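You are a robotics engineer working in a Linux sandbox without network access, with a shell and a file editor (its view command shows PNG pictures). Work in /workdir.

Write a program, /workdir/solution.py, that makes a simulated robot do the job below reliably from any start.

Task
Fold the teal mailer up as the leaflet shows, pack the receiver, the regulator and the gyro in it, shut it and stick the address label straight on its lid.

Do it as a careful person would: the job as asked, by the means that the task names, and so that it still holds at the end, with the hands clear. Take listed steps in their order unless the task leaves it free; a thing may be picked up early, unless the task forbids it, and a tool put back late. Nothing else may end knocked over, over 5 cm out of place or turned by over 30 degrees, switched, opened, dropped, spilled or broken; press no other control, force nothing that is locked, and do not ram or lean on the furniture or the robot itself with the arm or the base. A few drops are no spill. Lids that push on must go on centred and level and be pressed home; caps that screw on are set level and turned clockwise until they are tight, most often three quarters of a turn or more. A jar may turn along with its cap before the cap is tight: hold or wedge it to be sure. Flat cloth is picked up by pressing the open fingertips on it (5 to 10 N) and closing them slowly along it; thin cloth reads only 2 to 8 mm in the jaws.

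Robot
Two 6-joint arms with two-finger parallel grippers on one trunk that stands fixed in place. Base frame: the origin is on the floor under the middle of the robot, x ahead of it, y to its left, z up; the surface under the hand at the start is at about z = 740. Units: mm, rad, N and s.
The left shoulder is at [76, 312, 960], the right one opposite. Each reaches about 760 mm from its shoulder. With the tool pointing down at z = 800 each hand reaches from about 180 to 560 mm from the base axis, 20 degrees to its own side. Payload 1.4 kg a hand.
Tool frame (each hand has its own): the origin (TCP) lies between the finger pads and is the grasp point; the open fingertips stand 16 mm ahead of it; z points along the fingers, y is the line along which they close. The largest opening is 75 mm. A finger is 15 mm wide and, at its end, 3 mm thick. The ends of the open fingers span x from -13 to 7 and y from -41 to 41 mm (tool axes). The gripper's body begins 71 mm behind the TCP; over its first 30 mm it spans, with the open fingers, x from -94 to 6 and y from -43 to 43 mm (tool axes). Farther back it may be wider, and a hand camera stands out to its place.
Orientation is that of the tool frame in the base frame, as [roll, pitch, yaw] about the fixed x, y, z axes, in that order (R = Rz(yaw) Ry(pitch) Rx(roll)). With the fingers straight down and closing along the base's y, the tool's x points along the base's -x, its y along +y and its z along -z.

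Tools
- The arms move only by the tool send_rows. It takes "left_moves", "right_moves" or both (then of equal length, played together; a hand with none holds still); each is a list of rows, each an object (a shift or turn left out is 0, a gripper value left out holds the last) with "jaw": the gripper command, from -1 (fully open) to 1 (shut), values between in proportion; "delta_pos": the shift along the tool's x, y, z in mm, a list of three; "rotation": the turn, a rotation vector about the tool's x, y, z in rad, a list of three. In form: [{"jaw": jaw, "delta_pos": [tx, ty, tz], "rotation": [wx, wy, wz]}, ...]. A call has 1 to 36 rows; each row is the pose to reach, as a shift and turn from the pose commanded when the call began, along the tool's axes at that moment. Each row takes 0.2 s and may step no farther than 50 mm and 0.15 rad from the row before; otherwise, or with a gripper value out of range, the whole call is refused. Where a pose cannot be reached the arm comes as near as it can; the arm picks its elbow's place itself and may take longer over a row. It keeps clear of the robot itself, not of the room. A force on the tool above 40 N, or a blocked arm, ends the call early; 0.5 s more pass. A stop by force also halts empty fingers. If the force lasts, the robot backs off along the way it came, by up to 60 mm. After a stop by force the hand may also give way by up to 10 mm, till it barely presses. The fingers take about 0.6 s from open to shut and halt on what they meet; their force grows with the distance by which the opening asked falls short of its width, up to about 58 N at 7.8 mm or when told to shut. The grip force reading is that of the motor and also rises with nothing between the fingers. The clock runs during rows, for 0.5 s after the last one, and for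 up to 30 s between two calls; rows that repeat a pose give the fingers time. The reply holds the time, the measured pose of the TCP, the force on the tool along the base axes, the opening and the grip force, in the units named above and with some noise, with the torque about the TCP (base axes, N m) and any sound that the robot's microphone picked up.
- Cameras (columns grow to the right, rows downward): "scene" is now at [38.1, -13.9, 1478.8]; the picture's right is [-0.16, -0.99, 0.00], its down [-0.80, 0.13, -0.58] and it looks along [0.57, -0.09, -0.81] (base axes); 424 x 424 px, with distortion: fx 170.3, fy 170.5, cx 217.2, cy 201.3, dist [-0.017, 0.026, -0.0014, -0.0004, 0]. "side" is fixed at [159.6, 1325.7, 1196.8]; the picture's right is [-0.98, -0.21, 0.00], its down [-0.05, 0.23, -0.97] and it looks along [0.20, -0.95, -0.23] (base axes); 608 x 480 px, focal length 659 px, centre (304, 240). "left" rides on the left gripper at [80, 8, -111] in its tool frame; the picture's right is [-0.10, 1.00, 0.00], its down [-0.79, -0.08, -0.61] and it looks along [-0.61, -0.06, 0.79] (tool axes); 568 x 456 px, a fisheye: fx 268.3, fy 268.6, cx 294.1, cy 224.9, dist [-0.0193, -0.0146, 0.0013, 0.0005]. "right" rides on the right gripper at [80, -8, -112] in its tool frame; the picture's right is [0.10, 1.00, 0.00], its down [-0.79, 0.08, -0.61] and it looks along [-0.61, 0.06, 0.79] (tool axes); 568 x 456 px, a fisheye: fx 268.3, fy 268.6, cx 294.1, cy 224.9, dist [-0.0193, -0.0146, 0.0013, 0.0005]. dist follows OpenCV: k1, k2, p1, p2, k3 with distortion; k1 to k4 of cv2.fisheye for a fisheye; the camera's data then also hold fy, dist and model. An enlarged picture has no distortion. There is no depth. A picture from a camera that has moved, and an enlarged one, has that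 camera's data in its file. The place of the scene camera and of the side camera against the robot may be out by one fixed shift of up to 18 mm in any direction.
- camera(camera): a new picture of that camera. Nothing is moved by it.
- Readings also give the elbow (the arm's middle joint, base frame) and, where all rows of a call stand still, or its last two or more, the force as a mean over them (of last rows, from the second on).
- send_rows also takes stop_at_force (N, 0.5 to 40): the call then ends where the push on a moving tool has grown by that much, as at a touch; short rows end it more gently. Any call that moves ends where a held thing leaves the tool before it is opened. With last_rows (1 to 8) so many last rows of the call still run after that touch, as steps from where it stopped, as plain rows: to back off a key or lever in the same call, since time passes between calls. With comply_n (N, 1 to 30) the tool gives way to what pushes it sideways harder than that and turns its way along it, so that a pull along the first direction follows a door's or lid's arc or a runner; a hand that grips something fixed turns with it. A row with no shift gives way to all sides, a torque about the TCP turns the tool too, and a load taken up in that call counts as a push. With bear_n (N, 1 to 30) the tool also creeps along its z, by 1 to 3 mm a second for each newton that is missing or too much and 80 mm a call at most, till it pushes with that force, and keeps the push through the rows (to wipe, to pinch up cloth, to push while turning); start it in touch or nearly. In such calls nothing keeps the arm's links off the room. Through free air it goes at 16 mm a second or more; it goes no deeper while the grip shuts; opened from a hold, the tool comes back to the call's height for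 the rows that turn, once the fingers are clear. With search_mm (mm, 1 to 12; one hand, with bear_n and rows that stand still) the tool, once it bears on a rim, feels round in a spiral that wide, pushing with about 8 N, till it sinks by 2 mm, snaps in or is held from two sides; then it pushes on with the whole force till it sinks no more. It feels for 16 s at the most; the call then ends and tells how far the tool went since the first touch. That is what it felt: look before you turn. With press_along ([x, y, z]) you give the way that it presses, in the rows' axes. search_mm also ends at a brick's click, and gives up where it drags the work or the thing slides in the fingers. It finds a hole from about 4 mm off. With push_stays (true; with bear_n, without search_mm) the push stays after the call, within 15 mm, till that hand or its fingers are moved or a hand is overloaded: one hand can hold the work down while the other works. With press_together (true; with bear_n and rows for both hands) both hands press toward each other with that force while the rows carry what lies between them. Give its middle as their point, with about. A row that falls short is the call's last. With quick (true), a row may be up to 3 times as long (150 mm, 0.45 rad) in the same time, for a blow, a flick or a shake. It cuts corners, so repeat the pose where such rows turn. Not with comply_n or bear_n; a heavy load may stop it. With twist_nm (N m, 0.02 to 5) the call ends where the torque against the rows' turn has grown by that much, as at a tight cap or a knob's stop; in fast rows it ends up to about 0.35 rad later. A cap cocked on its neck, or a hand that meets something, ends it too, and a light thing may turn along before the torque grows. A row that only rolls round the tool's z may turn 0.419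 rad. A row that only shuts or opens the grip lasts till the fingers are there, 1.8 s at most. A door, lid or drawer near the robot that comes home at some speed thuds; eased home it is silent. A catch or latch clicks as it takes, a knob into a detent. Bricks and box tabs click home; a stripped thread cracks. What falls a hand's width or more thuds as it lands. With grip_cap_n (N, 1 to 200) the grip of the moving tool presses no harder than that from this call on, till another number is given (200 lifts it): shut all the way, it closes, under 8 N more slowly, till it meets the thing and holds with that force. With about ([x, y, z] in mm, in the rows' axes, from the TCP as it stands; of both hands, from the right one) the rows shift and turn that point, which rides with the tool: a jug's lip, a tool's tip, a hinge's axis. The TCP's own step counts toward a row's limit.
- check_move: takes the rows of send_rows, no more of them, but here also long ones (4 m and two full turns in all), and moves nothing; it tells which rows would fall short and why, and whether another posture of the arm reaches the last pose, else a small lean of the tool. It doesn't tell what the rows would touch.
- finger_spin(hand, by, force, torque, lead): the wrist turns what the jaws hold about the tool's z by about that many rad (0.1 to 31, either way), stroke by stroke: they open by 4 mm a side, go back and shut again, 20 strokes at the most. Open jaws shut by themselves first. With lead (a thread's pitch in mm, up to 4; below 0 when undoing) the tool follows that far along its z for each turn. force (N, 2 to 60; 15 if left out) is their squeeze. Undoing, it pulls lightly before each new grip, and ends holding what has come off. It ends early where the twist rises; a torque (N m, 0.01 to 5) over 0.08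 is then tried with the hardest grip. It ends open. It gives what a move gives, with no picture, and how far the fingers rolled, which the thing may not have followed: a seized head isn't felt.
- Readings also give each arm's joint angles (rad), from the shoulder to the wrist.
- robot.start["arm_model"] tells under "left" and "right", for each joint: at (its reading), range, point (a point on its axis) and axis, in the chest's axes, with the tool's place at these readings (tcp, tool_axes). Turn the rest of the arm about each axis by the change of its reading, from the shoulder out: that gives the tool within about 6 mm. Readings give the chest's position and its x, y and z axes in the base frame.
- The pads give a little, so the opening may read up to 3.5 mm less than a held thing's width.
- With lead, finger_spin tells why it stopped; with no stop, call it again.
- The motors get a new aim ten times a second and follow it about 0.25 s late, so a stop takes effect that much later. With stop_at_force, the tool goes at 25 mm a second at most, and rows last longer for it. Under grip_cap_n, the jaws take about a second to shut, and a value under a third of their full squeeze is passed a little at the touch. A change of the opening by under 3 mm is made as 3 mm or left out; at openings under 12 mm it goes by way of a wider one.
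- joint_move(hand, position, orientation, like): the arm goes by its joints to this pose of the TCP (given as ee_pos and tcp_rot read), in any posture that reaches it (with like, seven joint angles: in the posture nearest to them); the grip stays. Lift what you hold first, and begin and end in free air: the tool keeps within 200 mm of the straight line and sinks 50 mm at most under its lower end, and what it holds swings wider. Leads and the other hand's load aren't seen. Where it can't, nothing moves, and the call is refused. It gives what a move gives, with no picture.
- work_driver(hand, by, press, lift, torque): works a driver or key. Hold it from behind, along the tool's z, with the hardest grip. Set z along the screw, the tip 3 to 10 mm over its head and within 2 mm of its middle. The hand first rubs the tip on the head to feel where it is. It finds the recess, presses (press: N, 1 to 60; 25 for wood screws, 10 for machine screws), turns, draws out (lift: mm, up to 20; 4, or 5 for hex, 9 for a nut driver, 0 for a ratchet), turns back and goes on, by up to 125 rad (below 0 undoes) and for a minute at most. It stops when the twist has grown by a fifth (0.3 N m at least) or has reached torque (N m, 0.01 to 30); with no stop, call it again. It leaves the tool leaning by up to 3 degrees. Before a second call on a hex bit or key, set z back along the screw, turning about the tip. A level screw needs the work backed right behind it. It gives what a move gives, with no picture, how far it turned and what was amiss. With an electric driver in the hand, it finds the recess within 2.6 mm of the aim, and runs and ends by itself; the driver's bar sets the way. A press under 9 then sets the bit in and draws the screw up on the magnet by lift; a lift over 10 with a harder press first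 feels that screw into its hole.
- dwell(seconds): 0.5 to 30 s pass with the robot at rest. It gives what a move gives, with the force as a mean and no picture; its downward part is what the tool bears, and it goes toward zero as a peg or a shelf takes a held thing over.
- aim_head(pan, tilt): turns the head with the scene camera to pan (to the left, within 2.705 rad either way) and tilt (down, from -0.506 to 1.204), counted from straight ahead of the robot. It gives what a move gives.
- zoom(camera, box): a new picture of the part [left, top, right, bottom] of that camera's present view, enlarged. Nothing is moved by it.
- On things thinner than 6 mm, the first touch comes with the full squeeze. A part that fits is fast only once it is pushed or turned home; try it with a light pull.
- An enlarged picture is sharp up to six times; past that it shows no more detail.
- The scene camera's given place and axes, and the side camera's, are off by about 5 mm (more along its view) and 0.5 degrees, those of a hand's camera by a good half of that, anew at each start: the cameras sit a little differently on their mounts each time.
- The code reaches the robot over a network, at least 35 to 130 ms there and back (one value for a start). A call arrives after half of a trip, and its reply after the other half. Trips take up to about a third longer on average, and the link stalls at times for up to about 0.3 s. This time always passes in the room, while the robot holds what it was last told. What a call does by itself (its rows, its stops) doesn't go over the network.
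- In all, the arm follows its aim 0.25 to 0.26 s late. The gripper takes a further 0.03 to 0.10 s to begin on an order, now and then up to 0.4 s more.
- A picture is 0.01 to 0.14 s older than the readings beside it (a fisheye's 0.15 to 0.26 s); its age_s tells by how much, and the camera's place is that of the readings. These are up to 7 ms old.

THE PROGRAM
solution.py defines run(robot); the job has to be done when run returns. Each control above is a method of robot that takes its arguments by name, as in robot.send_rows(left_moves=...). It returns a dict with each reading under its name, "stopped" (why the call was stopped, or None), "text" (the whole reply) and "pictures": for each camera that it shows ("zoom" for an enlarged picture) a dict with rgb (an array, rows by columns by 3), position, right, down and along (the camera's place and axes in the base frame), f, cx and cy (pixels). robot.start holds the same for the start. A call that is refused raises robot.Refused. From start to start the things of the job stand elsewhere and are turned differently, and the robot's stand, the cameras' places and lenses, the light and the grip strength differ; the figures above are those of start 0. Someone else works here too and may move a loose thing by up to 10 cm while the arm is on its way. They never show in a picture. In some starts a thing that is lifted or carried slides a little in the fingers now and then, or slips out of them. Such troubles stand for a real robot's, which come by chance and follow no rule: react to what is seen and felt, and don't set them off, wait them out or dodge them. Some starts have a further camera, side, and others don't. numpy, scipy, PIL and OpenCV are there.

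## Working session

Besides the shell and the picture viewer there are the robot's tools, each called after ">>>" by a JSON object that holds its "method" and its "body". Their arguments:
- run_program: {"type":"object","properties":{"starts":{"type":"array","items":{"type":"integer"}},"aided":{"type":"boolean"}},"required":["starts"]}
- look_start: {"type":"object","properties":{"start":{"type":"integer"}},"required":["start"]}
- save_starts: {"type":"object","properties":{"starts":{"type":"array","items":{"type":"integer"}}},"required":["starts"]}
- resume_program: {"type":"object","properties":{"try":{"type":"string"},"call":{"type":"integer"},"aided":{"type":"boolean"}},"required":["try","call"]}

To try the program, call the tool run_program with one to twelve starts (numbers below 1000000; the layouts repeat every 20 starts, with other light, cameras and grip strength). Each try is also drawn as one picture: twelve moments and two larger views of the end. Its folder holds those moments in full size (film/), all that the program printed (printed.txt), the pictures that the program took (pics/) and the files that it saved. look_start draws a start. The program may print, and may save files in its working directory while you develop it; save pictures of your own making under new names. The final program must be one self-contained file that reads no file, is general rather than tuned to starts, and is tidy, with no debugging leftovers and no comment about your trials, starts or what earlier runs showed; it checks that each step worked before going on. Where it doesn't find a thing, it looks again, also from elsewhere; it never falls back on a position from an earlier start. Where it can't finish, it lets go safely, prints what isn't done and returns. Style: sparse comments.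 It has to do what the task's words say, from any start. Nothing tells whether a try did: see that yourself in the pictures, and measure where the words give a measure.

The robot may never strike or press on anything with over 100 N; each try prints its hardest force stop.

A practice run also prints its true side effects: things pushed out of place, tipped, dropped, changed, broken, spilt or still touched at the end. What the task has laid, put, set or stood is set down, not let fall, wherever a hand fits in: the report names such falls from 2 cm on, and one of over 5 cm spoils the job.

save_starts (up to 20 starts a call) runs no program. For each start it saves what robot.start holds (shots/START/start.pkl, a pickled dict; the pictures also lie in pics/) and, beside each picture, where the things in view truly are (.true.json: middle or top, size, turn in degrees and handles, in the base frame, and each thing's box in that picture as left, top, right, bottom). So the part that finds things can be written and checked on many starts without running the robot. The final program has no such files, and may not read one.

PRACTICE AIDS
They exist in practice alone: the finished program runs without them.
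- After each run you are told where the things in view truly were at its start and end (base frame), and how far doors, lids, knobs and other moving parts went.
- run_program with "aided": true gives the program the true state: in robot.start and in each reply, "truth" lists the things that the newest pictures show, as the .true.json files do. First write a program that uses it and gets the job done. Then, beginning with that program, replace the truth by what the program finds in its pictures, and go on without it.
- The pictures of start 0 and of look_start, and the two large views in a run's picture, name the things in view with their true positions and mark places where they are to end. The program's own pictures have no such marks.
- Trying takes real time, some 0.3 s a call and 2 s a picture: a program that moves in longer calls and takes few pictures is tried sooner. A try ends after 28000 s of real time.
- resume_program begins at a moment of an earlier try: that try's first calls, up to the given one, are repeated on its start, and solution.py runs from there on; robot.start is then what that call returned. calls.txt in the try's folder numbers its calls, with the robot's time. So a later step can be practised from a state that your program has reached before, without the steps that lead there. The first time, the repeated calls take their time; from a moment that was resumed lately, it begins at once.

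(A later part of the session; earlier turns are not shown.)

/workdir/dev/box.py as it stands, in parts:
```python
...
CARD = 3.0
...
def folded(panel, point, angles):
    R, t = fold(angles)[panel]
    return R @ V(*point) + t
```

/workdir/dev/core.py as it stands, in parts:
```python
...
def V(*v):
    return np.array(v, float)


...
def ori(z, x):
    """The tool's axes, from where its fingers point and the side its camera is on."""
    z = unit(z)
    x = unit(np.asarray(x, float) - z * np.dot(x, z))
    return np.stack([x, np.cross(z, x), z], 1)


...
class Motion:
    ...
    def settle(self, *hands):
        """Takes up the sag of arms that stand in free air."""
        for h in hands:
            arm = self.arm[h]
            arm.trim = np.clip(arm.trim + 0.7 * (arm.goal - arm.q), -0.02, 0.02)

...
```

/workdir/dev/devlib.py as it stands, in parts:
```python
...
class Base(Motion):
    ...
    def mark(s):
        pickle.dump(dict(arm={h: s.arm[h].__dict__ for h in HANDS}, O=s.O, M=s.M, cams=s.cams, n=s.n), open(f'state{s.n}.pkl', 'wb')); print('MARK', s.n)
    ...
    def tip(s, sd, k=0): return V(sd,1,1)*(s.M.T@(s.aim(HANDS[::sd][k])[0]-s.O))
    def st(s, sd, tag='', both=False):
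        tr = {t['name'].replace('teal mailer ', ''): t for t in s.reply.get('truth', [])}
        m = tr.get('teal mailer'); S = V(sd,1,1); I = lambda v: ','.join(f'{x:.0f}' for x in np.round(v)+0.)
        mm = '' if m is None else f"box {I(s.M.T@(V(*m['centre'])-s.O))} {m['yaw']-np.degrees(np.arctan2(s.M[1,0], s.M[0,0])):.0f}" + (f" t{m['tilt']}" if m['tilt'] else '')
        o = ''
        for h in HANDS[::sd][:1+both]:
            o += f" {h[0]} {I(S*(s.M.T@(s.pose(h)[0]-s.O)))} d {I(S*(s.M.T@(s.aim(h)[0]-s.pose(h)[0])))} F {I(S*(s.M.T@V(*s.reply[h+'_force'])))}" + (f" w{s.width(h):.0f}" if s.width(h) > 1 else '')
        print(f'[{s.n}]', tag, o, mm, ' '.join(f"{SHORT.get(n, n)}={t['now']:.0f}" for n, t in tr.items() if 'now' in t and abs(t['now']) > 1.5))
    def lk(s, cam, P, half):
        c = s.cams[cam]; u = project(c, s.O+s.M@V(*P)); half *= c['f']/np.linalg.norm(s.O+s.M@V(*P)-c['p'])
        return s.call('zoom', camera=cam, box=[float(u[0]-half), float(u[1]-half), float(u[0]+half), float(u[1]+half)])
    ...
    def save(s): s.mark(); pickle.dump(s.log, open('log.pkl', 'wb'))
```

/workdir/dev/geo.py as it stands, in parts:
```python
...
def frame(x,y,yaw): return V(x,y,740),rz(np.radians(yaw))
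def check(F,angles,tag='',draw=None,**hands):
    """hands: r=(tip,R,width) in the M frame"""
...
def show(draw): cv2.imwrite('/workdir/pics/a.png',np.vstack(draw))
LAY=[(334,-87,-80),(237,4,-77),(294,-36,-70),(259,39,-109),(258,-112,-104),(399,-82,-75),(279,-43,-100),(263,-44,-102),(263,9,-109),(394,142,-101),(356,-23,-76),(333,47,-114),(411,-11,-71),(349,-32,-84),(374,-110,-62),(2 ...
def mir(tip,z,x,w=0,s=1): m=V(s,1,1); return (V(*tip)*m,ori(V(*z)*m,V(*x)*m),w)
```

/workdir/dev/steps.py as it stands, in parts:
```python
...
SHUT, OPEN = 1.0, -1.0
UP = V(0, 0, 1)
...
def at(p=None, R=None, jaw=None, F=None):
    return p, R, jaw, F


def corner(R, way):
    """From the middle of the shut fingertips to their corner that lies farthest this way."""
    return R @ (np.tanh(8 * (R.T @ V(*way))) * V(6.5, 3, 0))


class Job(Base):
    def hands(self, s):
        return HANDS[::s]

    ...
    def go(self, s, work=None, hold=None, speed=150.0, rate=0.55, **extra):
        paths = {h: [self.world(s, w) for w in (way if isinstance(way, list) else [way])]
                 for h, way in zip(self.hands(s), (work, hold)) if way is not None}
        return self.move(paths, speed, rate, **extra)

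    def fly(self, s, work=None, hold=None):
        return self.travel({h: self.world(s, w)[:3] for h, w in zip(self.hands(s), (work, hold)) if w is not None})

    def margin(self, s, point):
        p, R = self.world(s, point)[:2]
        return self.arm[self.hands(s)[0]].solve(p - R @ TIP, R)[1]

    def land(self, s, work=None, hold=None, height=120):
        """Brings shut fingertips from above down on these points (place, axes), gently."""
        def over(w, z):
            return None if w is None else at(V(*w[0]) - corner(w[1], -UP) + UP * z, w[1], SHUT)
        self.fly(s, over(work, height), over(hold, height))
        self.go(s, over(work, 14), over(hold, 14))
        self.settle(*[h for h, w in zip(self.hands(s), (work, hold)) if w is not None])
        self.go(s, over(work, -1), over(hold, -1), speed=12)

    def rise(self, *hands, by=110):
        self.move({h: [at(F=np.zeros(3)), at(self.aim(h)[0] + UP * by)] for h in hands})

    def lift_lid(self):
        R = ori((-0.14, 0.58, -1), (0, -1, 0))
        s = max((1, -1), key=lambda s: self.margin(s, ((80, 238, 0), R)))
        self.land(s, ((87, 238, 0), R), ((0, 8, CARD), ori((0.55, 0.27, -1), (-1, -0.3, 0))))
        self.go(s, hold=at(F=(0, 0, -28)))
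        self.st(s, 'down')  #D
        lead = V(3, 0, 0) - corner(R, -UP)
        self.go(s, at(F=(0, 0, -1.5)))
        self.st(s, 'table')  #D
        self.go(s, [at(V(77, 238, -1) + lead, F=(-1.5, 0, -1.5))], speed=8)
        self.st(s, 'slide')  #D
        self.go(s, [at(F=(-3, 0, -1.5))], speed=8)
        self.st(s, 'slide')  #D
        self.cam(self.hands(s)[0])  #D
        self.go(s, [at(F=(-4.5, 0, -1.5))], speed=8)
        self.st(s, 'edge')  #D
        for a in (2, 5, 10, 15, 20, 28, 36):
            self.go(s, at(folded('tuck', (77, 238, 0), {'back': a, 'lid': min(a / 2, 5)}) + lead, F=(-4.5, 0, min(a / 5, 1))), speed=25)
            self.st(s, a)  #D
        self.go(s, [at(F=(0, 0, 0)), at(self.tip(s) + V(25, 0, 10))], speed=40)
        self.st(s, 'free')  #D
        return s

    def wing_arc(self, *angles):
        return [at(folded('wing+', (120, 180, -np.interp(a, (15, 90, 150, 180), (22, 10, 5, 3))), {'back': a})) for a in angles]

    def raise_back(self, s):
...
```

View /workdir/start0/pics/000_scene.png

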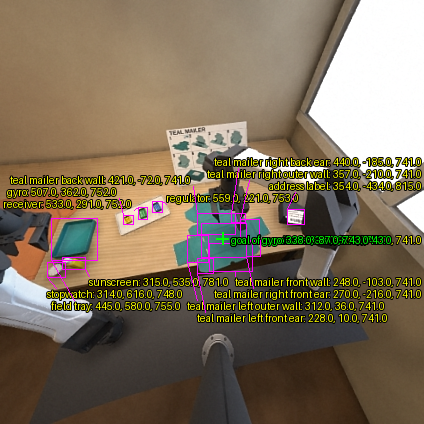

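```bash
cd /workdir && cat dev/geo.py dev/t8.py mont dev/pnp.py dev/e4.py dev/mkcal.py; ls runs/020_start12 runs/020_start12/pics; cat runs/016_start12/printed.txt | tail -40
```

```text
"""offline checks: hand shape, distances, drawing"""
import sys; sys.path.insert(0,'/workdir/dev')
exec(open('/workdir/dev/core.py').read()+open('/workdir/dev/box.py').read())
from scipy.spatial import cKDTree
np.set_printoptions(precision=1, suppress=True, linewidth=200)
def _finger():
    P=[]
    for z in np.arange(16,-59,-4.):
        x0=np.interp(-z,[-16,32,43,53],[-6,-48,-60,-94]); t=np.interp(-z,[-16,12,60],[3,7,25])
        for x in np.linspace(x0,6.5,max(int((6.5-x0)/5),2)+1): P+=[(x,0,z),(x,t,z)]
        for y in np.arange(0,t,5): P+=[(x0,y,z),(6.5,y,z)]
    return np.array(P)
FING=_finger()
def _box(lo,hi,d=8):
    g=np.stack(np.meshgrid(*[np.linspace(a,b,int((b-a)/d)+2) for a,b in zip(lo,hi)],indexing='ij'),-1).reshape(-1,3)
    return g[((g==lo)|(g==hi)).any(1)]
def _cyl(a,b,r,d=9):
    a,b=V(*a),V(*b); z=unit(b-a); x=unit(np.cross(z,[.3,.5,.81])); y=np.cross(z,x)
    return np.array([a+(b-a)*t+r*(np.cos(u)*x+np.sin(u)*y) for t in np.linspace(0,1,int(np.linalg.norm(b-a)/d)+2) for u in np.arange(0,6.28,d/r)]+[a,b])
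BODY=np.vstack([_box((-94,-43,-86),(6,43,-60)),_cyl((-44,0,-86),(-44,0,-195),29),_box((-92,-15,-108),(-72,15,-86))])
CAMB=np.vstack([_box((-15,-5,-126),(80,5,-116)),_box((74,-18,-134),(100,18,-106))])
def parts(arm,q,width):
    p,R,sh,el,wr,hub,mo=arm.fk(q,True)
    f=np.vstack([(FING+[0,width/2,0])*[1,s,1] for s in (1,-1)])
    ac=rz(arm.sign*q[0])[:,1]
    return dict(finger=p+f@R.T, body=p+BODY@R.T, cam=p+CAMB@R.T,
        wrist=np.vstack([_cyl(hub-mo*30,hub-mo*100,31),_cyl(wr-ac*42,wr+ac*42,33),_cyl(wr,hub,40)]), fore=_cyl(wr,el,36,14))
def sheet(angles,d=4):
    out={}
    for n,(R,t) in fold(angles).items():
        o=np.array(PANELS[n][3],np.float32); lo,hi=o.min(0),o.max(0)
        g=[(x,y) for x in np.arange(lo[0],hi[0],d) for y in np.arange(lo[1],hi[1],d) if cv2.pointPolygonTest(o,(float(x),float(y)),False)>0]
        for a,b in zip(o,np.roll(o,1,0)): g+=[a+(b-a)*u for u in np.linspace(0,1,int(np.linalg.norm(b-a)/2)+2)]
        g=np.array(g); out[n]=np.c_[g,np.full(len(g),1.5)]@R.T+t
    return out
def plank(P):
    d=np.maximum(np.abs(P-[0,0,830])-[160,450,30],0); return np.linalg.norm(d,axis=1).min()
def frame(x,y,yaw): return V(x,y,740),rz(np.radians(yaw))
def check(F,angles,tag='',draw=None,**hands):
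    """hands: r=(tip,R,width) in the M frame"""
    O,M=F; S=sheet(angles); names=np.concatenate([[n]*len(v) for n,v in S.items()]); T=cKDTree(np.vstack(list(S.values()))); H={}; out=tag
    for k,(tip,R,w) in hands.items():
        a=Arm({'r':'right','l':'left'}[k]); q,m=a.ik(O+M@V(*tip)-M@R@TIP,M@R); P=parts(a,q,w); j=np.minimum(q-a.LOW,a.HIGH-q).argmin()
        out+=f' | {k} m{np.degrees(m):.0f}(j{j+1}) plank{plank(np.vstack(list(P.values()))):.0f}'
        P={n:(v-O)@M for n,v in P.items()}; H[k]=P
        for n,v in P.items():
            d,i=T.query(v); b=d.argmin()
            if d[b]<15: out+=f' {n}:{names[i[b]]}={d[b]-1.5:.0f}'
            if n!='finger' and v[:,2].min()<15: out+=f' {n}:table={v[:,2].min():.0f}'
    if len(H)==2:
        d=[(cKDTree(v).query(u)[0].min(),n,m) for n,u in H['r'].items() for m,v in H['l'].items()]; d=min(d); out+=f' | gap {d[0]:.0f} {d[1]}-{d[2]}'
    print(out)
    if draw is not None:
        ims=[]
        for A in (V([1,0,0],[0,-1,0],[0,0,1]),V([1,0,0],[0,0,-1],[0,-1,0]),V([0,1,0],[0,0,-1],[1,0,0])):
            im=np.full((330,420,3),255,np.uint8); L=[(np.vstack(list(S.values())),(150,150,0))]+[(v,{'finger':(0,0,200),'cam':(0,160,0)}.get(n,(60,60,60) if k=='r' else (160,100,100))) for k in H for n,v in H[k].items() if n!='fore']
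            Q=np.vstack([v@A.T for v,c in L]); C=np.vstack([np.tile(c,(len(v),1)) for v,c in L]); o=Q[:,2].argsort(); u=(Q[o,:2]*.75+[210,165 if A[2,2] else 300]).astype(int); ok=(u>=0).all(1)&(u<[420,330]).all(1)
            im[u[ok,1],u[ok,0]]=C[o][ok]; cv2.putText(im,tag,(3,12),0,.4,(0,0,0)); ims.append(im)
        draw.append(np.hstack(ims))
def show(draw): cv2.imwrite('/workdir/pics/a.png',np.vstack(draw))
LAY=[(334,-87,-80),(237,4,-77),(294,-36,-70),(259,39,-109),(258,-112,-104),(399,-82,-75),(279,-43,-100),(263,-44,-102),(263,9,-109),(394,142,-101),(356,-23,-76),(333,47,-114),(411,-11,-71),(349,-32,-84),(374,-110,-62),(257,-3,-98),(277,-100,-113),(348,-40,-73),(311,-14,-72),(281,49,-76)]
def mir(tip,z,x,w=0,s=1): m=V(s,1,1); return (V(*tip)*m,ori(V(*z)*m,V(*x)*m),w)
from geo import *
D=[]
for i in (1,12,16):
    F=frame(*LAY[i])
    for s in (1,-1):
        k,o=('r','l')[::s]
        H=mir((0,8,5),(.55,.15,-1),(-1,0,0),s=s)
        for a in (15,90):
            p=folded('wing+',(120,180,-np.interp(a,(15,90,150,180),(22,10,5,3))),{'back':a})
            check(F,{'back':a},f'{i} {s} {a}',D if i==12 and s==-1 else None,**{k:mir(p,(-1,.25,-1),(0,-1,0),s=s),o:H})
    check(F,{'back':45},f'{i} drag',r=mir((135,35,5),(-.3,.25,-1),(1,-.3,0)),l=mir((135,35,5),(-.3,.25,-1),(1,-.3,0),s=-1))
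for y in (-110,100):
  for a in (32,120,150,178):
    p=folded('wing+',(120,180,-np.interp(a,(15,90,150,180),(22,10,5,3))),{'back':a})
    check(frame(380,y,-90),{'back':a},f'{y} {a}',D if a==150 and y>0 else None,r=mir(p,(-1,.25,-1),(0,-1,0)),l=mir((-190,0,5),(.4,.1,-1),(-.3,-1,0)))
show(D)
#!/usr/bin/env python3
import sys,glob
from PIL import Image, ImageDraw
# mont run cols size n1 n2 ...   (numbers of pics, or all)
run=sorted(glob.glob(f'/workdir/runs/{int(sys.argv[1]):03d}_*'))[0] if sys.argv[1].isdigit() else sys.argv[1]
cols=int(sys.argv[2]); W=int(sys.argv[3]); fs=[]
for a in sys.argv[4:] or ['all']:
    if a=='all': fs+=[f for f in sorted(glob.glob(run+'/pics/*.png')) if '/000_' not in f]
    elif '-' in a and a.replace('-','').isdigit():
        lo,hi=map(int,a.split('-'))
        for n in range(lo,hi+1): fs+=sorted(glob.glob(run+f'/pics/{n:03d}_*.png'))
    elif a.isdigit(): fs+=sorted(glob.glob(run+f'/pics/{int(a):03d}_*.png'))
    else: fs+=sorted(glob.glob(run+'/'+a))
ims=[Image.open(f).convert('RGB') for f in fs]
ims=[m.resize((W,int(m.size[1]*W/m.size[0])),Image.LANCZOS) for m in ims]
H=max(m.size[1] for m in ims); rows=(len(ims)+cols-1)//cols
o=Image.new('RGB',(W*min(cols,len(ims)),H*rows))
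for i,(m,f) in enumerate(zip(ims,fs)):
    ImageDraw.Draw(m).text((3,3),f.split('/')[-1][:-4],fill=(255,0,0)); o.paste(m,((i%cols)*W,(i//cols)*H))
o.save('/workdir/pics/a.png'); print(o.size,len(ims))
import sys; sys.path.insert(0,'/workdir/dev')
from lib0 import *
from scipy.ndimage import map_coordinates
HALF=[(0,285),(58,285),(67,282.5),(74.5,275),(77,266),(77,228.4),(82.7,228.4),(82.7,221.7),(135.4,203),(135.4,167.8),(122,144.6),(108.5,131),(95,124),(83,121.5),None,
      (90.3,117.5),(117.4,115.4),(142.2,101.5),(142.2,63.5),(138.6,60),None,(142,56.8),(156.9,56.8),(156.9,53.3),(224,50.7),(224,40),None,(224,17),(224,-17),None,(224,-40),(224,-50.7),(156.9,-53.3),(156.9,-56.8),(142,-56.8),None,
      (138.6,-60),(142.2,-63.5),(142.2,-101.5),(117.4,-115.4),(90.3,-117.5),(90.3,-119.3),(12,-119.3),None,
      (84.4,18),(89.2,18),(89.2,41.4),(84.4,41.4),(84.4,18),None,(84.4,-41.4),(89.2,-41.4),(89.2,-18),(84.4,-18),(84.4,-41.4)]
def samples(step=5):
    P=[];N=[];I=[]
    for i,(a,b) in enumerate(zip(HALF,HALF[1:])):
        if a is None or b is None: continue
        a,b=A(*a),A(*b); L=np.linalg.norm(b-a); t=(b-a)/L
        if L<6: continue
        n=int(np.ceil((L-3)/step))
        for k in range(n):
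            p=a+t*(1.5+(L-3)*(k+.5)/n)
            for s in (1,-1): P.append([s*p[0],p[1],3]); N.append([-s*t[1],t[0],0]); I.append(i)
    return np.array(P),np.array(N),np.array(I)
PS,NS,IS=samples()
def teal(rgb):
    f=cv2.GaussianBlur(rgb.astype(np.float32),(0,0),0.7)
    return (f[...,1]*.6+f[...,2]*.4-f[...,0]), f.mean(-1)
def moved(c,x,about):
    R=Rot.from_rotvec(x[3:]).as_matrix(); d=dict(c)
    d['position']=about+R@(np.array(c['position'])-about)+x[:3]
    for k in('right','down','along'): d[k]=R@np.array(c[k])
    return d
def fit(c,O,M,about,draw=False):
    t,v=teal(c['rgb']); P=O+PS@M.T; N=NS@M.T
    x=np.zeros(6); H,W=t.shape
    for rng in (30,30,24,18,12,8,5,3,3,2.5):
        cc=moved(c,x,about)
        Q=P.copy(); facing=((cc['position']-P)*N).sum(1)>0; Q[facing,2]-=3
        u=project(cc,Q); n=project(cc,Q+N*.5)-u
        tt=project(cc,Q+np.cross(N,[0,0,1])*.5)-u; tt/=np.linalg.norm(tt,axis=1)[:,None]
        m=np.stack([-tt[:,1],tt[:,0]],1); m*=np.sign((m*n).sum(1))[:,None]
        s=np.arange(-rng-3,rng+3.01,.5)
        g=u[:,None]+s[None,:,None]*m[:,None]
        T=map_coordinates(t,[g[...,1]-.5,g[...,0]-.5],order=1,cval=np.nan); V=map_coordinates(v,[g[...,1]-.5,g[...,0]-.5],order=1,cval=0)
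        inn=T[:,:-12]; out=T[:,12:]; vout=V[:,12:]
        warm=-T*0+V
        step=(T[:,4:-8]-T[:,8:-4])
        ok=(inn>12)&(out<-3)&(vout>35)
        thin=(IS>=len(HALF)-11)
        ok[thin]=((inn>12)&(np.minimum(T[:,8:-4],T[:,10:-2])<0)&(V[:,9:-3]>35))[thin]
        sc=np.where(ok,np.nan_to_num(step),0)*(1-.4*np.abs(s[6:-6])/rng)
        k=sc.argmax(1); good=sc.max(1)>6; d=s[6:-6][k]
        if rng>6: good&=~thin
        J=np.stack([((project(moved(c,x+e,about),Q)-u)*m).sum(1)/e.sum() for e in np.diag([.1,.1,.1,1e-3,1e-3,1e-3])],1)
        dx=np.zeros(6); pr=np.array([1/10]*3+[1/.08]*3)
        for it in range(6):
            r=d-J@dx; w=good/(1+(r/(rng/3))**2)/(rng/3)**2
            dx=np.linalg.solve(J.T@(J*w[:,None])+np.diag(pr**2),J.T@(w*d)-pr**2*x)
        x=x+dx
    cov=np.linalg.inv(J.T@(J*w[:,None])+np.diag(pr**2))
    cc=moved(c,x,about)
    return x,cc,good,r,np.sqrt(np.diag(cov)),project(cc,Q),np.linalg.norm(Q-cc['position'],axis=1)
def blank(st):
    import json,glob
    L={'front wall':(0,-87.9),'back wall':(0,87.9),'right outer wall':(124.9,0),'left outer wall':(-124.9,0),'right front ear':(114.9,-86.7),'left front ear':(-114.9,-86.7),'right back ear':(114.9,86.7),'left back ear':(-114.9,86.7),'right inner wall':(194.1,0),'left inner wall':(-194.1,0),'right wall top':(159.8,0),'left wall top':(-159.8,0),'teal mailer':(0,0)}
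    a=np.array([L[n] for n in st if n in L]); b=np.array([st[n]['centre'][:2] for n in st if n in L])
    U,_,Vt=np.linalg.svd((b-b.mean(0)).T@(a-a.mean(0))); R=U@Vt; M=np.eye(3); M[:2,:2]=R
    return np.r_[b.mean(0)-R@a.mean(0),740],M
if __name__=='__main__':
    res={}
    for run in sys.argv[1:]:
        L=pickle.load(open(f'/workdir/runs/{run}/log.pkl','rb')); T={}
        for n,k,r in L:
            for t in r.get('truth',[]): T[t['name'].replace('teal mailer ','')]=t
        O,M=blank(T); ims=[]; res[run]=[]; E=[]
        for n,k,r in L:
            if 'left_ee_pos' in r: last=r
            if n!='camera': continue
            h=k['camera']; c=r['pictures'][h]; p=A(*last[h+'_ee_pos']); R=Rot.from_euler('xyz',last[h+'_tcp_rot']).as_matrix()
            x,cc,good,rr,sd,u,dist=fit(c,O,M,p)
            print(h[0],p,'dp',x[:3],'dR',np.degrees(x[3:]),'tool',R.T@x[:3],np.degrees(R.T@x[3:]),good.sum(),f'{np.std(rr[good]):.2f}',sd[:3].round(1))
            res[run].append((h,np.array(last[h+'_joint angles']),p,R,x,sd))
            E+= [(i,e*dd/268) for i,e,dd in zip(IS[good],rr[good],dist[good])]
            im=c['rgb'].copy()
            for q,g in zip(u,good): cv2.circle(im,(int(q[0]),int(q[1])),2,(255,0,0) if g else (255,255,0),-1)
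            ims.append(cv2.resize(im,(270,216),interpolation=cv2.INTER_AREA))
        E=np.array(E); print({HALF[int(i)]:round(np.median(E[E[:,0]==i,1]),1) for i in np.unique(E[:,0])})
    pickle.dump(res,open('/workdir/dev/pnp.pkl','wb'))
    cv2.imwrite('/workdir/pics/a.png',np.vstack([np.hstack(ims[i:i+7]) for i in range(0,28,7)])[...,::-1])
def run(robot):
    b = begin(robot)
    for h, sg in (('right', 1), ('left', -1)):
        o = 'left' if sg == 1 else 'right'
        b.go(o, (A(300, 330*sg, 960), DOWN, 1))
        for P, z, x in [((0,0,200),(0,0,-1),(0,-1,0)), ((0,0,100),(0,0,-1),(0,-1,0)), ((0,20,30),(0,0,-1),(0,-1,0)),
                        ((60,20,30),(0,0,-1),(1,-1,0)), ((60,20,30),(0,0,-1),(1,0,0)), ((60,20,30),(-0.6,0,-1),(1,0,0)), ((60,20,30),(-0.6,0,-1),(0,-1,0)),
                        ((60,20,40),(-1.5,0,-1),(0,-1,0)), ((60,60,30),(0,0.5,-1),(0,-1,0)), ((60,120,30),(-0.5,0.5,-1),(1,-1,0)), ((150,60,30),(0,0,-1),(0,-1,0)),
                        ((200,0,30),(0,0,-1),(0,-1,0)), ((0,20,30),(0,0,-1),(0,-1,0)), ((0,0,200),(0,0,-1),(0,-1,0))]:
            m = A(sg,1,1)
            b.go(h, (*b.W(A(*P)*m, ori(A(*z)*m, A(*x)*m)), 1), step=25)
            b.call('dwell', seconds=0.5)
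            b.cam(h)
    save()
import sys,pickle; sys.path.insert(0,'/workdir/dev')
from core import *
np.set_printoptions(precision=1,suppress=True,linewidth=200)
res=pickle.load(open('/workdir/dev/pnp.pkl','rb')); CAL={}
for run,D in res.items():
    st=pickle.load(open(f'/workdir/shots/{run.split("start")[1]}/start.pkl','rb'))
    key={'12':(411.,-11.),'18':(311.,-14.)}[run.split("start")[1]]; CAL[key]={}
    for h in HANDS:
        a=Arm(h); E=[d for d in D if d[0]==h]
        def f(x):
            r=[x/a.SPREAD]
            for _,q,p,R,e,sd in E:
                tp,tR=a.true(a.ik(p,R)[0],x)
                r.append((tp+tR@x[12:15]-p-e[:3])/.8); r.append(turn_of(tR@turn(x[15:])@(turn(e[3:])@R).T)/.003)
            return np.concatenate(r)
        o=least_squares(f,np.zeros(18),x_scale=a.SPREAD); x=o.x; CAL[key][h]=[round(float(v),5) for v in x]
        print(run,h,np.degrees(x[:6]),x[6:9],np.degrees(x[9:12]),x[12:15],np.degrees(x[15:]),o.fun[18:].std().round(2),np.sqrt(np.diag(np.linalg.inv(o.jac.T@o.jac)))[12:15])
open('/workdir/dev/cal.py','w').write(f'CAL = {CAL}\n')
runs/020_start12:
calls.txt
film
film.png
log.pkl
pics
printed.txt
solution.py
state18.pkl
state27.pkl
state33.pkl
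state48.pkl

runs/020_start12/pics:
000_left.json
000_left.png
000_right.json
000_right.png
000_scene.json
000_scene.png
000_side.json
000_side.png
001_zoom.json
001_zoom.png
011_left.json
011_left.png
061_zoom.json
061_zoom.png
[5]   r[150 -84  -1] d[2 2 1] F[-1 -1  1] l[-44 -85   0] d[4 3 2] F[-1  0 22] box[0 0 2] 0 t0 
[6]   r[148 -85  -2] d[-3  3  2] F[ 2 -1  2] box[0 0 2] 0 t0 
[7]   r[140 -85  -2] d[5 3 2] F[9 0 2] box[0 0 2] 0 t0 
[8] 5  r[140 -85   2] d[4 3 3] F[6 1 0] box[0 0 2] 0 t0 Rfe=4
[9] 10  r[139 -85   8] d[5 3 1] F[9 0 0] box[0 0 2] 0 t0 Rfe=10
[10] 15  r[138 -85  12] d[5 3 2] F[ 7  0 -1] box[0 0 2] 0 t0 Rfe=15
[11] 20  r[136 -85  18] d[ 5  3 -1] F[8 0 1] box[0 0 2] 0 t0 Rfe=22
[12] 25  r[133 -85  26] d[ 7  3 -4] F[ 8 -1  3] box[0 0 2] 0 t0 Rfe=32
[13] 30  r[131 -84  30] d[ 7  2 -3] F[ 7 -2  3] box[0 0 2] 0 t0 Rfe=37
[14] 35  r[128 -85  32] d[ 7  3 -2] F[9 0 4] box[0 0 2] 0 t0 Rfe=41
[15] 40  r[125 -84  36] d[ 8  2 -2] F[7 0 5] box[0 0 2] 0 t0 Rfe=47
[16] 45  r[123 -85  38] d[ 6  3 -1] F[ 7 -1  5] box[0 0 2] 0 t0 Rfe=49
[17] 50  r[120 -85  41] d[ 7  3 -1] F[ 7 -3  7] box[0 0 2] 0 t0 Rfe=55
[18] 55  r[114 -85  45] d[ 8  3 -2] F[ 6 -1  8] box[0 0 2] 0 t0 Rfe=62
[19] 60  r[110 -85  47] d[ 9  3 -1] F[ 5 -1  8] box[0 0 2] 0 t0 Rfe=68
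[21]   r[119 -81  49] d[ 0 -1 -3] F[0 1 0] box[0 0 2] 0 t0 Rfe=33
[22] rel  r[127 -82  61] d[0 0 0] F[-1  0 -1] box[0 0 2] 0 t0 Rfe=33
[23] dwell  r[127 -81  62] d[ 0 -1  0] F[-1  1  0] box[0 0 2] 0 t0 Rfe=33
MARK 24
[25] 90  r[103 -86  30] d[-5  4  0] F[ 2 -1 -2] box[0 0 2] 0 t0 Rfe=83
[27] rel  r[145 -84   7] d[0 2 1] F[0 0 0] box[0 0 2] 0 t0 Rfe=40
[28] dwell  r[145 -85   7] d[0 3 1] F[0 0 0] box[0 0 2] 0 t0 Rfe=40
[29] dwell  r[145 -86   6] d[0 4 2] F[0 0 1] box[0 0 2] 0 t0 Rfe=40
[30] 125  r[ 75 -85  34] d[-5  3  1] F[ 2 -2  0] box[0 0 2] 0 t0 Rfe=116
[32] rel  r[146 -84   7] d[-1  2  1] F[1 0 0] box[0 0 2] 0 t0 Rfe=58
[33] dwell  r[146 -84   7] d[-1  2  1] F[0 0 1] box[0 0 2] 0 t0 Rfe=58
[34] 170  r[ 53 -83  10] d[-3  1  0] F[ 1 -2  2] box[0 0 2] 0 t0 Rfe=167
[36] rel  r[145 -84   7] d[0 2 1] F[-1  0  1] box[0 0 2] 0 t0 Rfe=87
[37] dwell  r[145 -84   7] d[0 2 1] F[0 0 0] box[0 0 2] 0 t0 Rfe=87
[38] dwell  r[146 -86   6] d[-1  4  2] F[ 0 -1  0] box[0 0 2] 0 t0 Rfe=87
MARK 39
```

```bash
cd /workdir && ls runs/002_start0/pics runs/003_start7/pics | head -40; ./mont 20 3 500 all
```

```text
runs/002_start0/pics:
000_left.json
000_left.png
000_right.json
000_right.png
000_scene.json
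000_scene.png
000_side.json
000_side.png
002_zoom.json
002_zoom.png
003_zoom.json
003_zoom.png
004_zoom.json
004_zoom.png
005_zoom.json
005_zoom.png
006_zoom.json
006_zoom.png
007_zoom.json
007_zoom.png

runs/003_start7/pics:
000_left.json
000_left.png
000_right.json
000_right.png
000_scene.json
000_scene.png
000_side.json
000_side.png
(1500, 500) 3
```

View /workdir/pics/a.png

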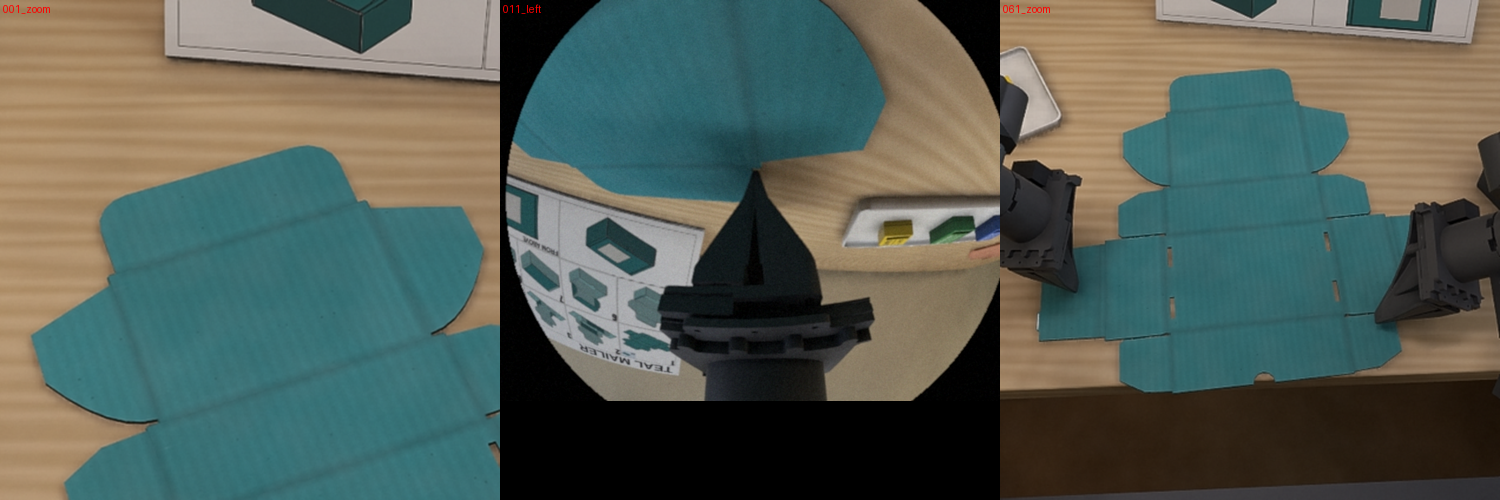

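```bash
cd /workdir/dev && cat > t8.py <<'E'
from geo import *
D=[]
for i in (1,4,12,16,9,14):
    F=frame(*LAY[i])
    for s in (1,-1):
        k,o=('r','l')[::s]
        H=mir((-40,40,5),(0,.5,-1),(0,-1,0),75,s=s)
        for a in (0,36):
            p=folded('tuck',(80,245,0),{'back':a})
            check(F,{'back':a},f'{i} {s} {a}',D if i==12 and s==-1 else None,**{k:mir(p,(-.14,.58,-1),(0,-1,0),s=s),o:H})
show(D)
E
python3 t8.py
```

```text
1 1 0 | r m69(j2) plank175 finger:tuck=-0 | l m46(j3) plank0 finger:base=-0 | gap 57 cam-finger
1 1 36 | r m64(j4) plank159 finger:tuck=-1 | l m46(j3) plank0 finger:base=-0 | gap 22 cam-wrist
1 -1 0 | l m57(j3) plank134 finger:tuck=-0 | r m47(j3) plank0 finger:base=-0 | gap 57 finger-cam
1 -1 36 | l m58(j3) plank121 finger:tuck=-1 | r m47(j3) plank0 finger:base=-0 | gap 29 wrist-cam
4 1 0 | r m53(j3) plank153 finger:tuck=-0 | l m68(j4) plank0 finger:base=-0 | gap 57 cam-finger
4 1 36 | r m53(j3) plank137 finger:tuck=-1 | l m68(j4) plank0 finger:base=-0 | gap 25 cam-wrist
4 -1 0 | l m36(j3) plank186 finger:tuck=-0 | r m27(j3) plank0 finger:base=-0 | gap 57 finger-cam
4 -1 36 | l m43(j3) plank178 finger:tuck=-1 | r m27(j3) plank0 finger:base=-0 | gap 20 wrist-cam
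12 1 0 | r m-47(j3) plank172 finger:lid=-1 | l m62(j4) plank122 finger:base=-0 | gap 29 fore-wrist
12 1 36 | r m-29(j3) plank202 finger:lid=7 | l m62(j4) plank122 finger:base=-0 | gap 18 cam-wrist
12 -1 0 | l m48(j3) plank230 finger:tuck=-0 | r m73(j2) plank148 finger:base=-0 | gap 57 finger-cam
12 -1 36 | l m51(j4) plank265 finger:tuck=-1 | r m73(j2) plank148 finger:base=-0 | gap 64 wrist-cam
16 1 0 | r m52(j3) plank151 finger:tuck=-0 | l m72(j4) plank18 finger:base=-0 | gap 57 cam-finger
16 1 36 | r m52(j3) plank137 finger:tuck=-1 | l m72(j4) plank18 finger:base=-0 | gap 38 cam-wrist
16 -1 0 | l m-6(j3) plank130 finger:tuck=-0 | r m33(j3) plank0 finger:base=-0 | gap 57 finger-cam
16 -1 36 | l m22(j3) plank204 finger:tuck=-1 | r m33(j3) plank0 finger:base=-0 | gap 21 wrist-cam
9 1 0 | r m-18(j3) plank157 finger:wing+=2 | l m55(j3) plank124 finger:base=-0 | gap 66 cam-finger
9 1 36 | r m-11(j3) plank187 finger:lid=3 | l m55(j3) plank124 finger:base=-0 | gap 81 cam-body
9 -1 0 | l m30(j3) plank218 finger:tuck=-0 | r m39(j3) plank109 finger:base=-0 | gap 30 wrist-fore
9 -1 36 | l m41(j3) plank257 finger:tuck=-1 | r m39(j3) plank109 finger:base=-0 | gap 21 wrist-cam
14 1 0 | r m15(j3) plank195 finger:tuck=-0 | l m39(j6) plank84 finger:base=-0 | gap 6 fore-wrist
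14 1 36 | r m31(j3) plank243 finger:tuck=-1 | l m39(j6) plank84 finger:base=-0 | gap 20 cam-wrist
14 -1 0 | l m59(j3) plank233 finger:tuck=-0 | r m56(j3) plank121 finger:base=-0 | gap 57 finger-cam
14 -1 36 | l m48(j4) plank217 finger:tuck=-1 | r m56(j3) plank121 finger:base=-0 | gap 75 body-cam
```

```bash
cd /workdir/dev && sed -i 's/H=mir((-40,40,5),(0,.5,-1),(0,-1,0),75,s=s)/H=mir((-10,14,5),(.55,.17,-1),(-.55,-.17,0),75,s=s)/; s/for s in (1,-1):/for s in ((1,) if LAY[i][2]<-90 and i!=9 else (-1,)):/' t8.py && python3 t8.py && cd .. && python3 - <<'E'
import re
s=open('dev/steps.py').read()
a=s.index('    def land('); b=s.index('    def rise(')
s=s[:a]+'''    def land(self, s, work=None, hold=None, height=120):
        """Brings fingertips from above down on these points (place, axes, jaw), gently."""
        def over(w, z):
            return None if w is None else at(V(*w[0]) - corner(w[1], -UP) + UP * z, w[1], (*w, SHUT)[2])
        self.fly(s, over(work, height), over(hold, height))
        self.go(s, over(work, 14), over(hold, 14))
        self.settle(*[h for h, w in zip(self.hands(s), (work, hold)) if w is not None])
        self.go(s, over(work, -1), over(hold, -1), speed=12)

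'''+s[b:]
a=s.index('    def lift_lid('); b=s.index('    def wing_arc(')
s=s[:a]+'''    def lift_lid(self):
        R = ori((-0.14, 0.58, -1), (0, -1, 0))
        s = max((1, -1), key=lambda s: self.margin(s, ((80, 242, 0), R)))
        self.land(s, ((87, 242, 0), R), ((-10, 14, CARD), ori((0.55, 0.17, -1), (-0.55, -0.17, 0)), OPEN))
        self.go(s, at(F=(0, 0, -1.5)), at(F=(0, 0, -28)))
        self.st(s, 'down', 1)  #D
        lead = V(3, 0, 0) - corner(R, -UP)
        self.go(s, [at(V(77, 242, -1) + lead, F=(-1.5, 0, -1.5))], speed=8)
        self.st(s, 'slide')  #D
        self.go(s, at(F=(-7.5, 0, -1.5)), at(F=(3, 0, -28)))
        self.st(s, 'edge', 1)  #D
        for a in (2, 5, 10, 15, 20, 28, 36):
            self.go(s, at(folded('tuck', (77, 242, 0), {'back': a, 'lid': min(a / 2, 5)}) + lead, F=(-7.5, 0, min(a / 5, 1))), speed=25)
            self.st(s, a)  #D
        self.go(s, [at(F=(0, 0, 0)), at(self.tip(s) + V(25, 0, 10))], at(F=(0, 0, -28)), speed=40)
        self.st(s, 'free')  #D
        return s

'''+s[b:]
open('dev/steps.py','w').write(s)
E
cat > dev/e.py <<'E'
def run(robot):
    b = Job(robot)
    b.lk('scene', (0,200,0), 150)
    s = b.lift_lid(); b.mark()
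    b.raise_back(s); b.mark()
    b.lk('scene', (0,100,0), 250)
    b.save()
E
./mk dev/e.py
```

```text
1 -1 0 | l m57(j3) plank134 finger:tuck=-0 | r m41(j3) plank29 finger:base=-1 | gap 62 finger-cam
1 -1 36 | l m58(j3) plank121 finger:tuck=-1 | r m41(j3) plank29 finger:base=-1 | gap 55 wrist-cam
4 1 0 | r m53(j3) plank153 finger:tuck=-0 | l m69(j3) plank51 finger:base=-0 | gap 62 cam-finger
4 1 36 | r m53(j3) plank137 finger:tuck=-1 | l m69(j3) plank51 finger:base=-0 | gap 51 cam-wrist
12 -1 0 | l m48(j3) plank230 finger:tuck=-0 | r m62(j6) plank205 finger:base=-1 | gap 62 finger-cam
12 -1 36 | l m51(j4) plank265 finger:tuck=-1 | r m62(j6) plank205 finger:base=-1 | gap 66 body-cam
16 1 0 | r m52(j3) plank151 finger:tuck=-0 | l m69(j5) plank68 finger:base=-0 | gap 62 cam-finger
16 1 36 | r m52(j3) plank137 finger:tuck=-1 | l m69(j5) plank68 finger:base=-0 | gap 61 cam-wrist
9 -1 0 | l m30(j3) plank218 finger:tuck=-0 | r m58(j3) plank154 finger:base=-1 | gap 47 wrist-fore
9 -1 36 | l m41(j3) plank257 finger:tuck=-1 | r m58(j3) plank154 finger:base=-1 | gap 44 wrist-cam
14 -1 0 | l m59(j3) plank233 finger:tuck=-0 | r m41(j6) plank163 finger:base=-1 | gap 62 finger-cam
14 -1 36 | l m48(j4) plank217 finger:tuck=-1 | r m41(j6) plank163 finger:base=-1 | gap 66 body-cam
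```

>>> {"method": "run_program", "body": {"starts": [12], "aided": true}}

```text
start 12: the program ran to its end; ended at 47 s after 25 calls; force stops 1, the hardest at 40 N; side effects: none; picture: runs/021_start12/film.png
truly, at the start (base frame, mm): teal mailer middle [411.0, -11.0, 741.0], turned -71.0 degrees; receiver middle [618.0, 360.0, 752.0], turned -156.0 degrees; teal mailer inside top [415.0, -10.0, 743.0], turned -71.0 degrees; regulator middle [584.0, 427.0, 753.0], turned -149.0 degrees; gyro middle [652.0, 294.0, 752.0], turned -147.0 degrees; address label middle [442.0, -373.0, 815.0], turned -59.0 degrees; sunscreen middle [365.0, 585.0, 781.0], turned -100.0 degrees; stopwatch middle [364.0, 666.0, 748.0], turned -75.0 degrees; label feeder middle [483.0, -348.0, 777.0], turned -59.0 degrees; field tray middle [495.0, 630.0, 755.0], turned 0.0 degrees; teal mailer right front ear middle [365.0, -147.0, 741.0], turned to -0.0 degrees (shut 90.0, open 0.0); teal mailer right inner wall middle [473.0, -195.0, 741.0], turned to 0.0 degrees (shut 90.0, open 0.0); teal mailer right wall top middle [462.0, -163.0, 741.0], turned to 0.0 degrees (shut 90.0, open 0.0); teal mailer right outer wall middle [451.0, -129.0, 741.0], turned to -0.0 degrees (shut 90.0, open 0.0); teal mailer front wall middle [328.0, -39.0, 741.0], turned to 0.0 degrees (shut 90.0, open 0.0)
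truly, at the end (base frame, mm): teal mailer middle [413.0, -10.0, 742.0], turned -75.0 degrees; receiver middle [618.0, 360.0, 752.0], turned -156.0 degrees; teal mailer inside top [417.0, -9.0, 743.0], turned -75.0 degrees; regulator middle [584.0, 427.0, 753.0], turned -149.0 degrees; gyro middle [652.0, 294.0, 752.0], turned -147.0 degrees; address label middle [442.0, -373.0, 815.0], turned -59.0 degrees; teal mailer back wall middle [498.0, 14.0, 741.0], turned to 0.0 degrees (shut 90.0, open 0.0); teal mailer front wall middle [329.0, -33.0, 742.0], turned to 0.1 degrees (shut 90.0, open 0.0); teal mailer right outer wall middle [446.0, -130.0, 742.0], turned to 0.0 degrees (shut 90.0, open 0.0); teal mailer right back ear middle [527.0, -97.0, 742.0], turned to 0.0 degrees (shut 90.0, open 0.0); teal mailer left outer wall middle [380.0, 111.0, 742.0], turned to 0.0 degrees (shut 90.0, open 0.0); teal mailer right front ear middle [360.0, -143.0, 742.0], turned to 0.0 degrees (shut 90.0, open 0.0); teal mailer left back ear middle [466.0, 124.0, 742.0], turned to 0.0 degrees (shut 90.0, open 0.0); teal mailer right wall top middle [456.0, -164.0, 742.0], turned to -0.0 degrees (shut 90.0, open 0.0); teal mailer left front ear middle [299.0, 78.0, 742.0], turned to 0.0 degrees (shut 90.0, open 0.0); teal mailer left lid wing middle [554.0, 138.0, 742.0], turned to -0.0 degrees (shut 90.0, open 0.0)
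truly, parts that move: teal mailer right front ear turns from 90 (shut) to 0 (open) degrees: -0 at the start, -0 to -0 on the way, 0 at the end; teal mailer right inner wall turns from 90 (shut) to 0 (open) degrees: 0 at the start, 0 to 0 on the way, 0 at the end; teal mailer right wall top turns from 90 (shut) to 0 (open) degrees: 0 at the start, 0 to 0 on the way, -0 at the end; teal mailer right outer wall turns from 90 (shut) to 0 (open) degrees: -0 at the start, -0 to 0.2 on the way, 0 at the end; teal mailer front wall turns from 90 (shut) to 0 (open) degrees: 0 at the start, 0 to 0.1 on the way, 0.1 at the end; teal mailer left lid wing turns from 90 (shut) to 0 (open) degrees: 0 at the start, 0 to 0 on the way, -0 at the end; teal mailer back wall turns from 90 (shut) to 0 (open) degrees: -0 at the start, -0 to -0 on the way, 0 at the end; teal mailer tuck flap turns from 90 (shut) to 0 (open) degrees: -0 at the start, -0 to -0 on the way, 0 at the end
[5] down  l 85,244,2 d 0,3,0 F 1,-2,4 r -9,4,-5 d 4,11,10 F 0,-1,27 w75 box 0,0,1 0 
[6] slide  l 75,244,4 d 3,3,-1 F 3,-2,2 box 0,0,1 0 
[7]  ! stopped in row 3 (right hand): the force on the tool passed its limit at 40 N (the readings are from after the stop); the commanded pose is now the measured one
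[7] edge  l 71,244,4 d 0,0,0 F -1,0,0 r -2,14,5 d 0,0,0 F -1,-2,4 w75 box 0,2,1 -2 
[8] 2  l 17,247,42 d 61,0,-30 F -1,0,1 box 0,2,1 -4 
[9] 5  l 17,246,56 d 61,1,-31 F 2,-2,-2 box 0,2,1 -4 
[10] 10  l 20,241,74 d 58,2,-28 F 0,-1,0 box 0,2,1 -4 
[11] 15  l 21,238,90 d 57,1,-28 F 1,0,0 box 0,2,1 -4 
[12] 20  l 22,232,102 d 57,1,-25 F 0,2,-1 box 0,2,1 -4 
[13] 28  l 23,221,128 d 55,0,-28 F -2,1,0 box 0,2,1 -4 
[14] 36  l 24,206,148 d 54,1,-27 F -1,2,1 box 0,2,1 -4 
[15] free  l 102,207,129 d 1,0,3 F -2,3,0 box 0,2,1 -4 
MARK 15
[17] under  l 119,183,10 d 3,-1,-1 F 1,-1,0 box 0,2,1 -4 
[18] 30  l 119,174,44 d 1,0,1 F 0,4,-1 box 0,2,1 -4 
[19] 50  l 117,151,85 d 3,-1,0 F 0,2,-1 box 0,2,1 -4 
[20] 70  l 118,114,114 d 2,-2,-2 F -1,2,0 box 0,2,1 -4 
[21] 90  l 119,69,127 d 1,-1,-2 F -1,2,-1 box 0,2,1 -4 
[24] free  l 168,170,174 d 2,0,1 F 1,-1,-1 box 0,2,2 -4 
MARK 24
MARK 25
```

```bash
cd /workdir && sed -i 's/-28))/-22))/g; s/at(F=(3, 0, -22))/at(F=(2, 0, -22))/' dev/steps.py && grep -n "22))" dev/steps.py && ./mk dev/e.py
```

```text
59:        self.go(s, at(F=(0, 0, -1.5)), at(F=(0, 0, -22)))
64:        self.go(s, at(F=(-7.5, 0, -1.5)), at(F=(2, 0, -22)))
69:        self.go(s, [at(F=(0, 0, 0)), at(self.tip(s) + V(25, 0, 10))], at(F=(0, 0, -22)), speed=40)
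```

>>> {"method": "run_program", "body": {"starts": [12], "aided": true}}

```text
start 12: the program ran to its end; ended at 44 s after 25 calls; force stops 0; side effects: none; picture: runs/022_start12/film.png
truly, at the start (base frame, mm): teal mailer middle [411.0, -11.0, 741.0], turned -71.0 degrees; receiver middle [618.0, 360.0, 752.0], turned -156.0 degrees; teal mailer inside top [415.0, -10.0, 743.0], turned -71.0 degrees; regulator middle [584.0, 427.0, 753.0], turned -149.0 degrees; gyro middle [652.0, 294.0, 752.0], turned -147.0 degrees; address label middle [442.0, -373.0, 815.0], turned -59.0 degrees; sunscreen middle [365.0, 585.0, 781.0], turned -100.0 degrees; stopwatch middle [364.0, 666.0, 748.0], turned -75.0 degrees; label feeder middle [483.0, -348.0, 777.0], turned -59.0 degrees; field tray middle [495.0, 630.0, 755.0], turned 0.0 degrees; teal mailer right front ear middle [365.0, -147.0, 741.0], turned to -0.0 degrees (shut 90.0, open 0.0); teal mailer right inner wall middle [473.0, -195.0, 741.0], turned to 0.0 degrees (shut 90.0, open 0.0); teal mailer right wall top middle [462.0, -163.0, 741.0], turned to 0.0 degrees (shut 90.0, open 0.0); teal mailer right outer wall middle [451.0, -129.0, 741.0], turned to -0.0 degrees (shut 90.0, open 0.0); teal mailer front wall middle [328.0, -39.0, 741.0], turned to 0.0 degrees (shut 90.0, open 0.0)
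truly, at the end (base frame, mm): teal mailer middle [412.0, -10.0, 741.0], turned -72.0 degrees; receiver middle [618.0, 360.0, 752.0], turned -156.0 degrees; teal mailer inside top [416.0, -9.0, 743.0], turned -72.0 degrees; regulator middle [584.0, 427.0, 753.0], turned -149.0 degrees; gyro middle [652.0, 294.0, 752.0], turned -147.0 degrees; address label middle [442.0, -373.0, 815.0], turned -59.0 degrees; teal mailer back wall middle [496.0, 17.0, 742.0], turned to 0.0 degrees (shut 90.0, open 0.0); teal mailer front wall middle [328.0, -38.0, 742.0], turned to 0.2 degrees (shut 90.0, open 0.0); teal mailer right outer wall middle [451.0, -129.0, 742.0], turned to 0.0 degrees (shut 90.0, open 0.0); teal mailer right back ear middle [530.0, -93.0, 742.0], turned to 0.0 degrees (shut 90.0, open 0.0); teal mailer left outer wall middle [373.0, 108.0, 742.0], turned to 0.0 degrees (shut 90.0, open 0.0); teal mailer right front ear middle [365.0, -147.0, 742.0], turned to 0.0 degrees (shut 90.0, open 0.0); teal mailer left back ear middle [458.0, 126.0, 742.0], turned to 0.0 degrees (shut 90.0, open 0.0); teal mailer right wall top middle [462.0, -162.0, 742.0], turned to -0.0 degrees (shut 90.0, open 0.0); teal mailer left lid wing middle [545.0, 144.0, 742.0], turned to 0.0 degrees (shut 90.0, open 0.0); teal mailer left front ear middle [294.0, 72.0, 742.0], turned to -0.0 degrees (shut 90.0, open 0.0)
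truly, parts that move: teal mailer right front ear turns from 90 (shut) to 0 (open) degrees: -0 at the start, -0 to -0 on the way, 0 at the end; teal mailer right inner wall turns from 90 (shut) to 0 (open) degrees: 0 at the start, 0 to 0 on the way, 0 at the end; teal mailer right wall top turns from 90 (shut) to 0 (open) degrees: 0 at the start, 0 to 0 on the way, -0 at the end; teal mailer right outer wall turns from 90 (shut) to 0 (open) degrees: -0 at the start, -0 to -0 on the way, 0 at the end; teal mailer front wall turns from 90 (shut) to 0 (open) degrees: 0 at the start, 0 to 0.2 on the way, 0.2 at the end; teal mailer left lid wing turns from 90 (shut) to 0 (open) degrees: 0 at the start, 0 to 0 on the way, 0 at the end; teal mailer back wall turns from 90 (shut) to 0 (open) degrees: -0 at the start, -0 to -0 on the way, 0 at the end; teal mailer tuck flap turns from 90 (shut) to 0 (open) degrees: -0 at the start, -0 to -0 on the way, 0 at the end
[5] down  l 85,246,2 d 0,2,0 F 2,-3,4 r -8,7,0 d 4,8,5 F 0,-2,24 w75 box 0,0,1 0 
[6] slide  l 81,244,3 d -3,3,0 F 5,-3,4 box 0,0,1 0 
[7] edge  l 25,238,18 d 53,10,-16 F 1,0,0 r -4,10,2 d 0,6,4 F -3,-3,24 w75 box 0,0,1 -1 
[8] 2  l 21,244,31 d 57,4,-19 F -2,4,-2 box 0,0,1 -1 
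[9] 5  l 20,245,50 d 58,1,-25 F -3,4,-1 box 0,0,1 -1 
[10] 10  l 22,241,69 d 56,2,-22 F -3,2,-2 box 0,0,1 -1 
[11] 15  l 24,238,85 d 54,0,-23 F 0,0,-1 box 0,0,1 -1 
[12] 20  l 25,233,97 d 53,0,-20 F -2,2,-1 box 0,0,1 -1 
[13] 28  l 26,222,123 d 53,-1,-22 F -1,2,0 box 0,0,1 -1 
[14] 36  l 26,207,142 d 52,0,-20 F -2,3,-1 box 0,0,1 -1 
[15] free  l 106,207,128 d -3,-1,4 F -1,4,0 box 0,0,1 -1 
MARK 15
[17] under  l 124,181,7 d -2,1,2 F 1,-2,1 box 0,0,1 -1 
[18] 30  l 124,173,41 d -4,1,3 F 0,3,-1 box 0,0,1 -1 
[19] 50  l 121,150,82 d -1,0,2 F 0,3,-1 box 0,1,1 -1 
[20] 70  l 122,112,111 d -2,1,2 F -1,2,0 box 0,1,1 -1 
[21] 90  l 121,68,125 d -1,0,0 F -1,1,0 box 0,1,1 -1 
[24] free  l 171,170,174 d -1,-1,1 F 1,1,-1 box -1,1,1 -1 
MARK 24
MARK 25
```

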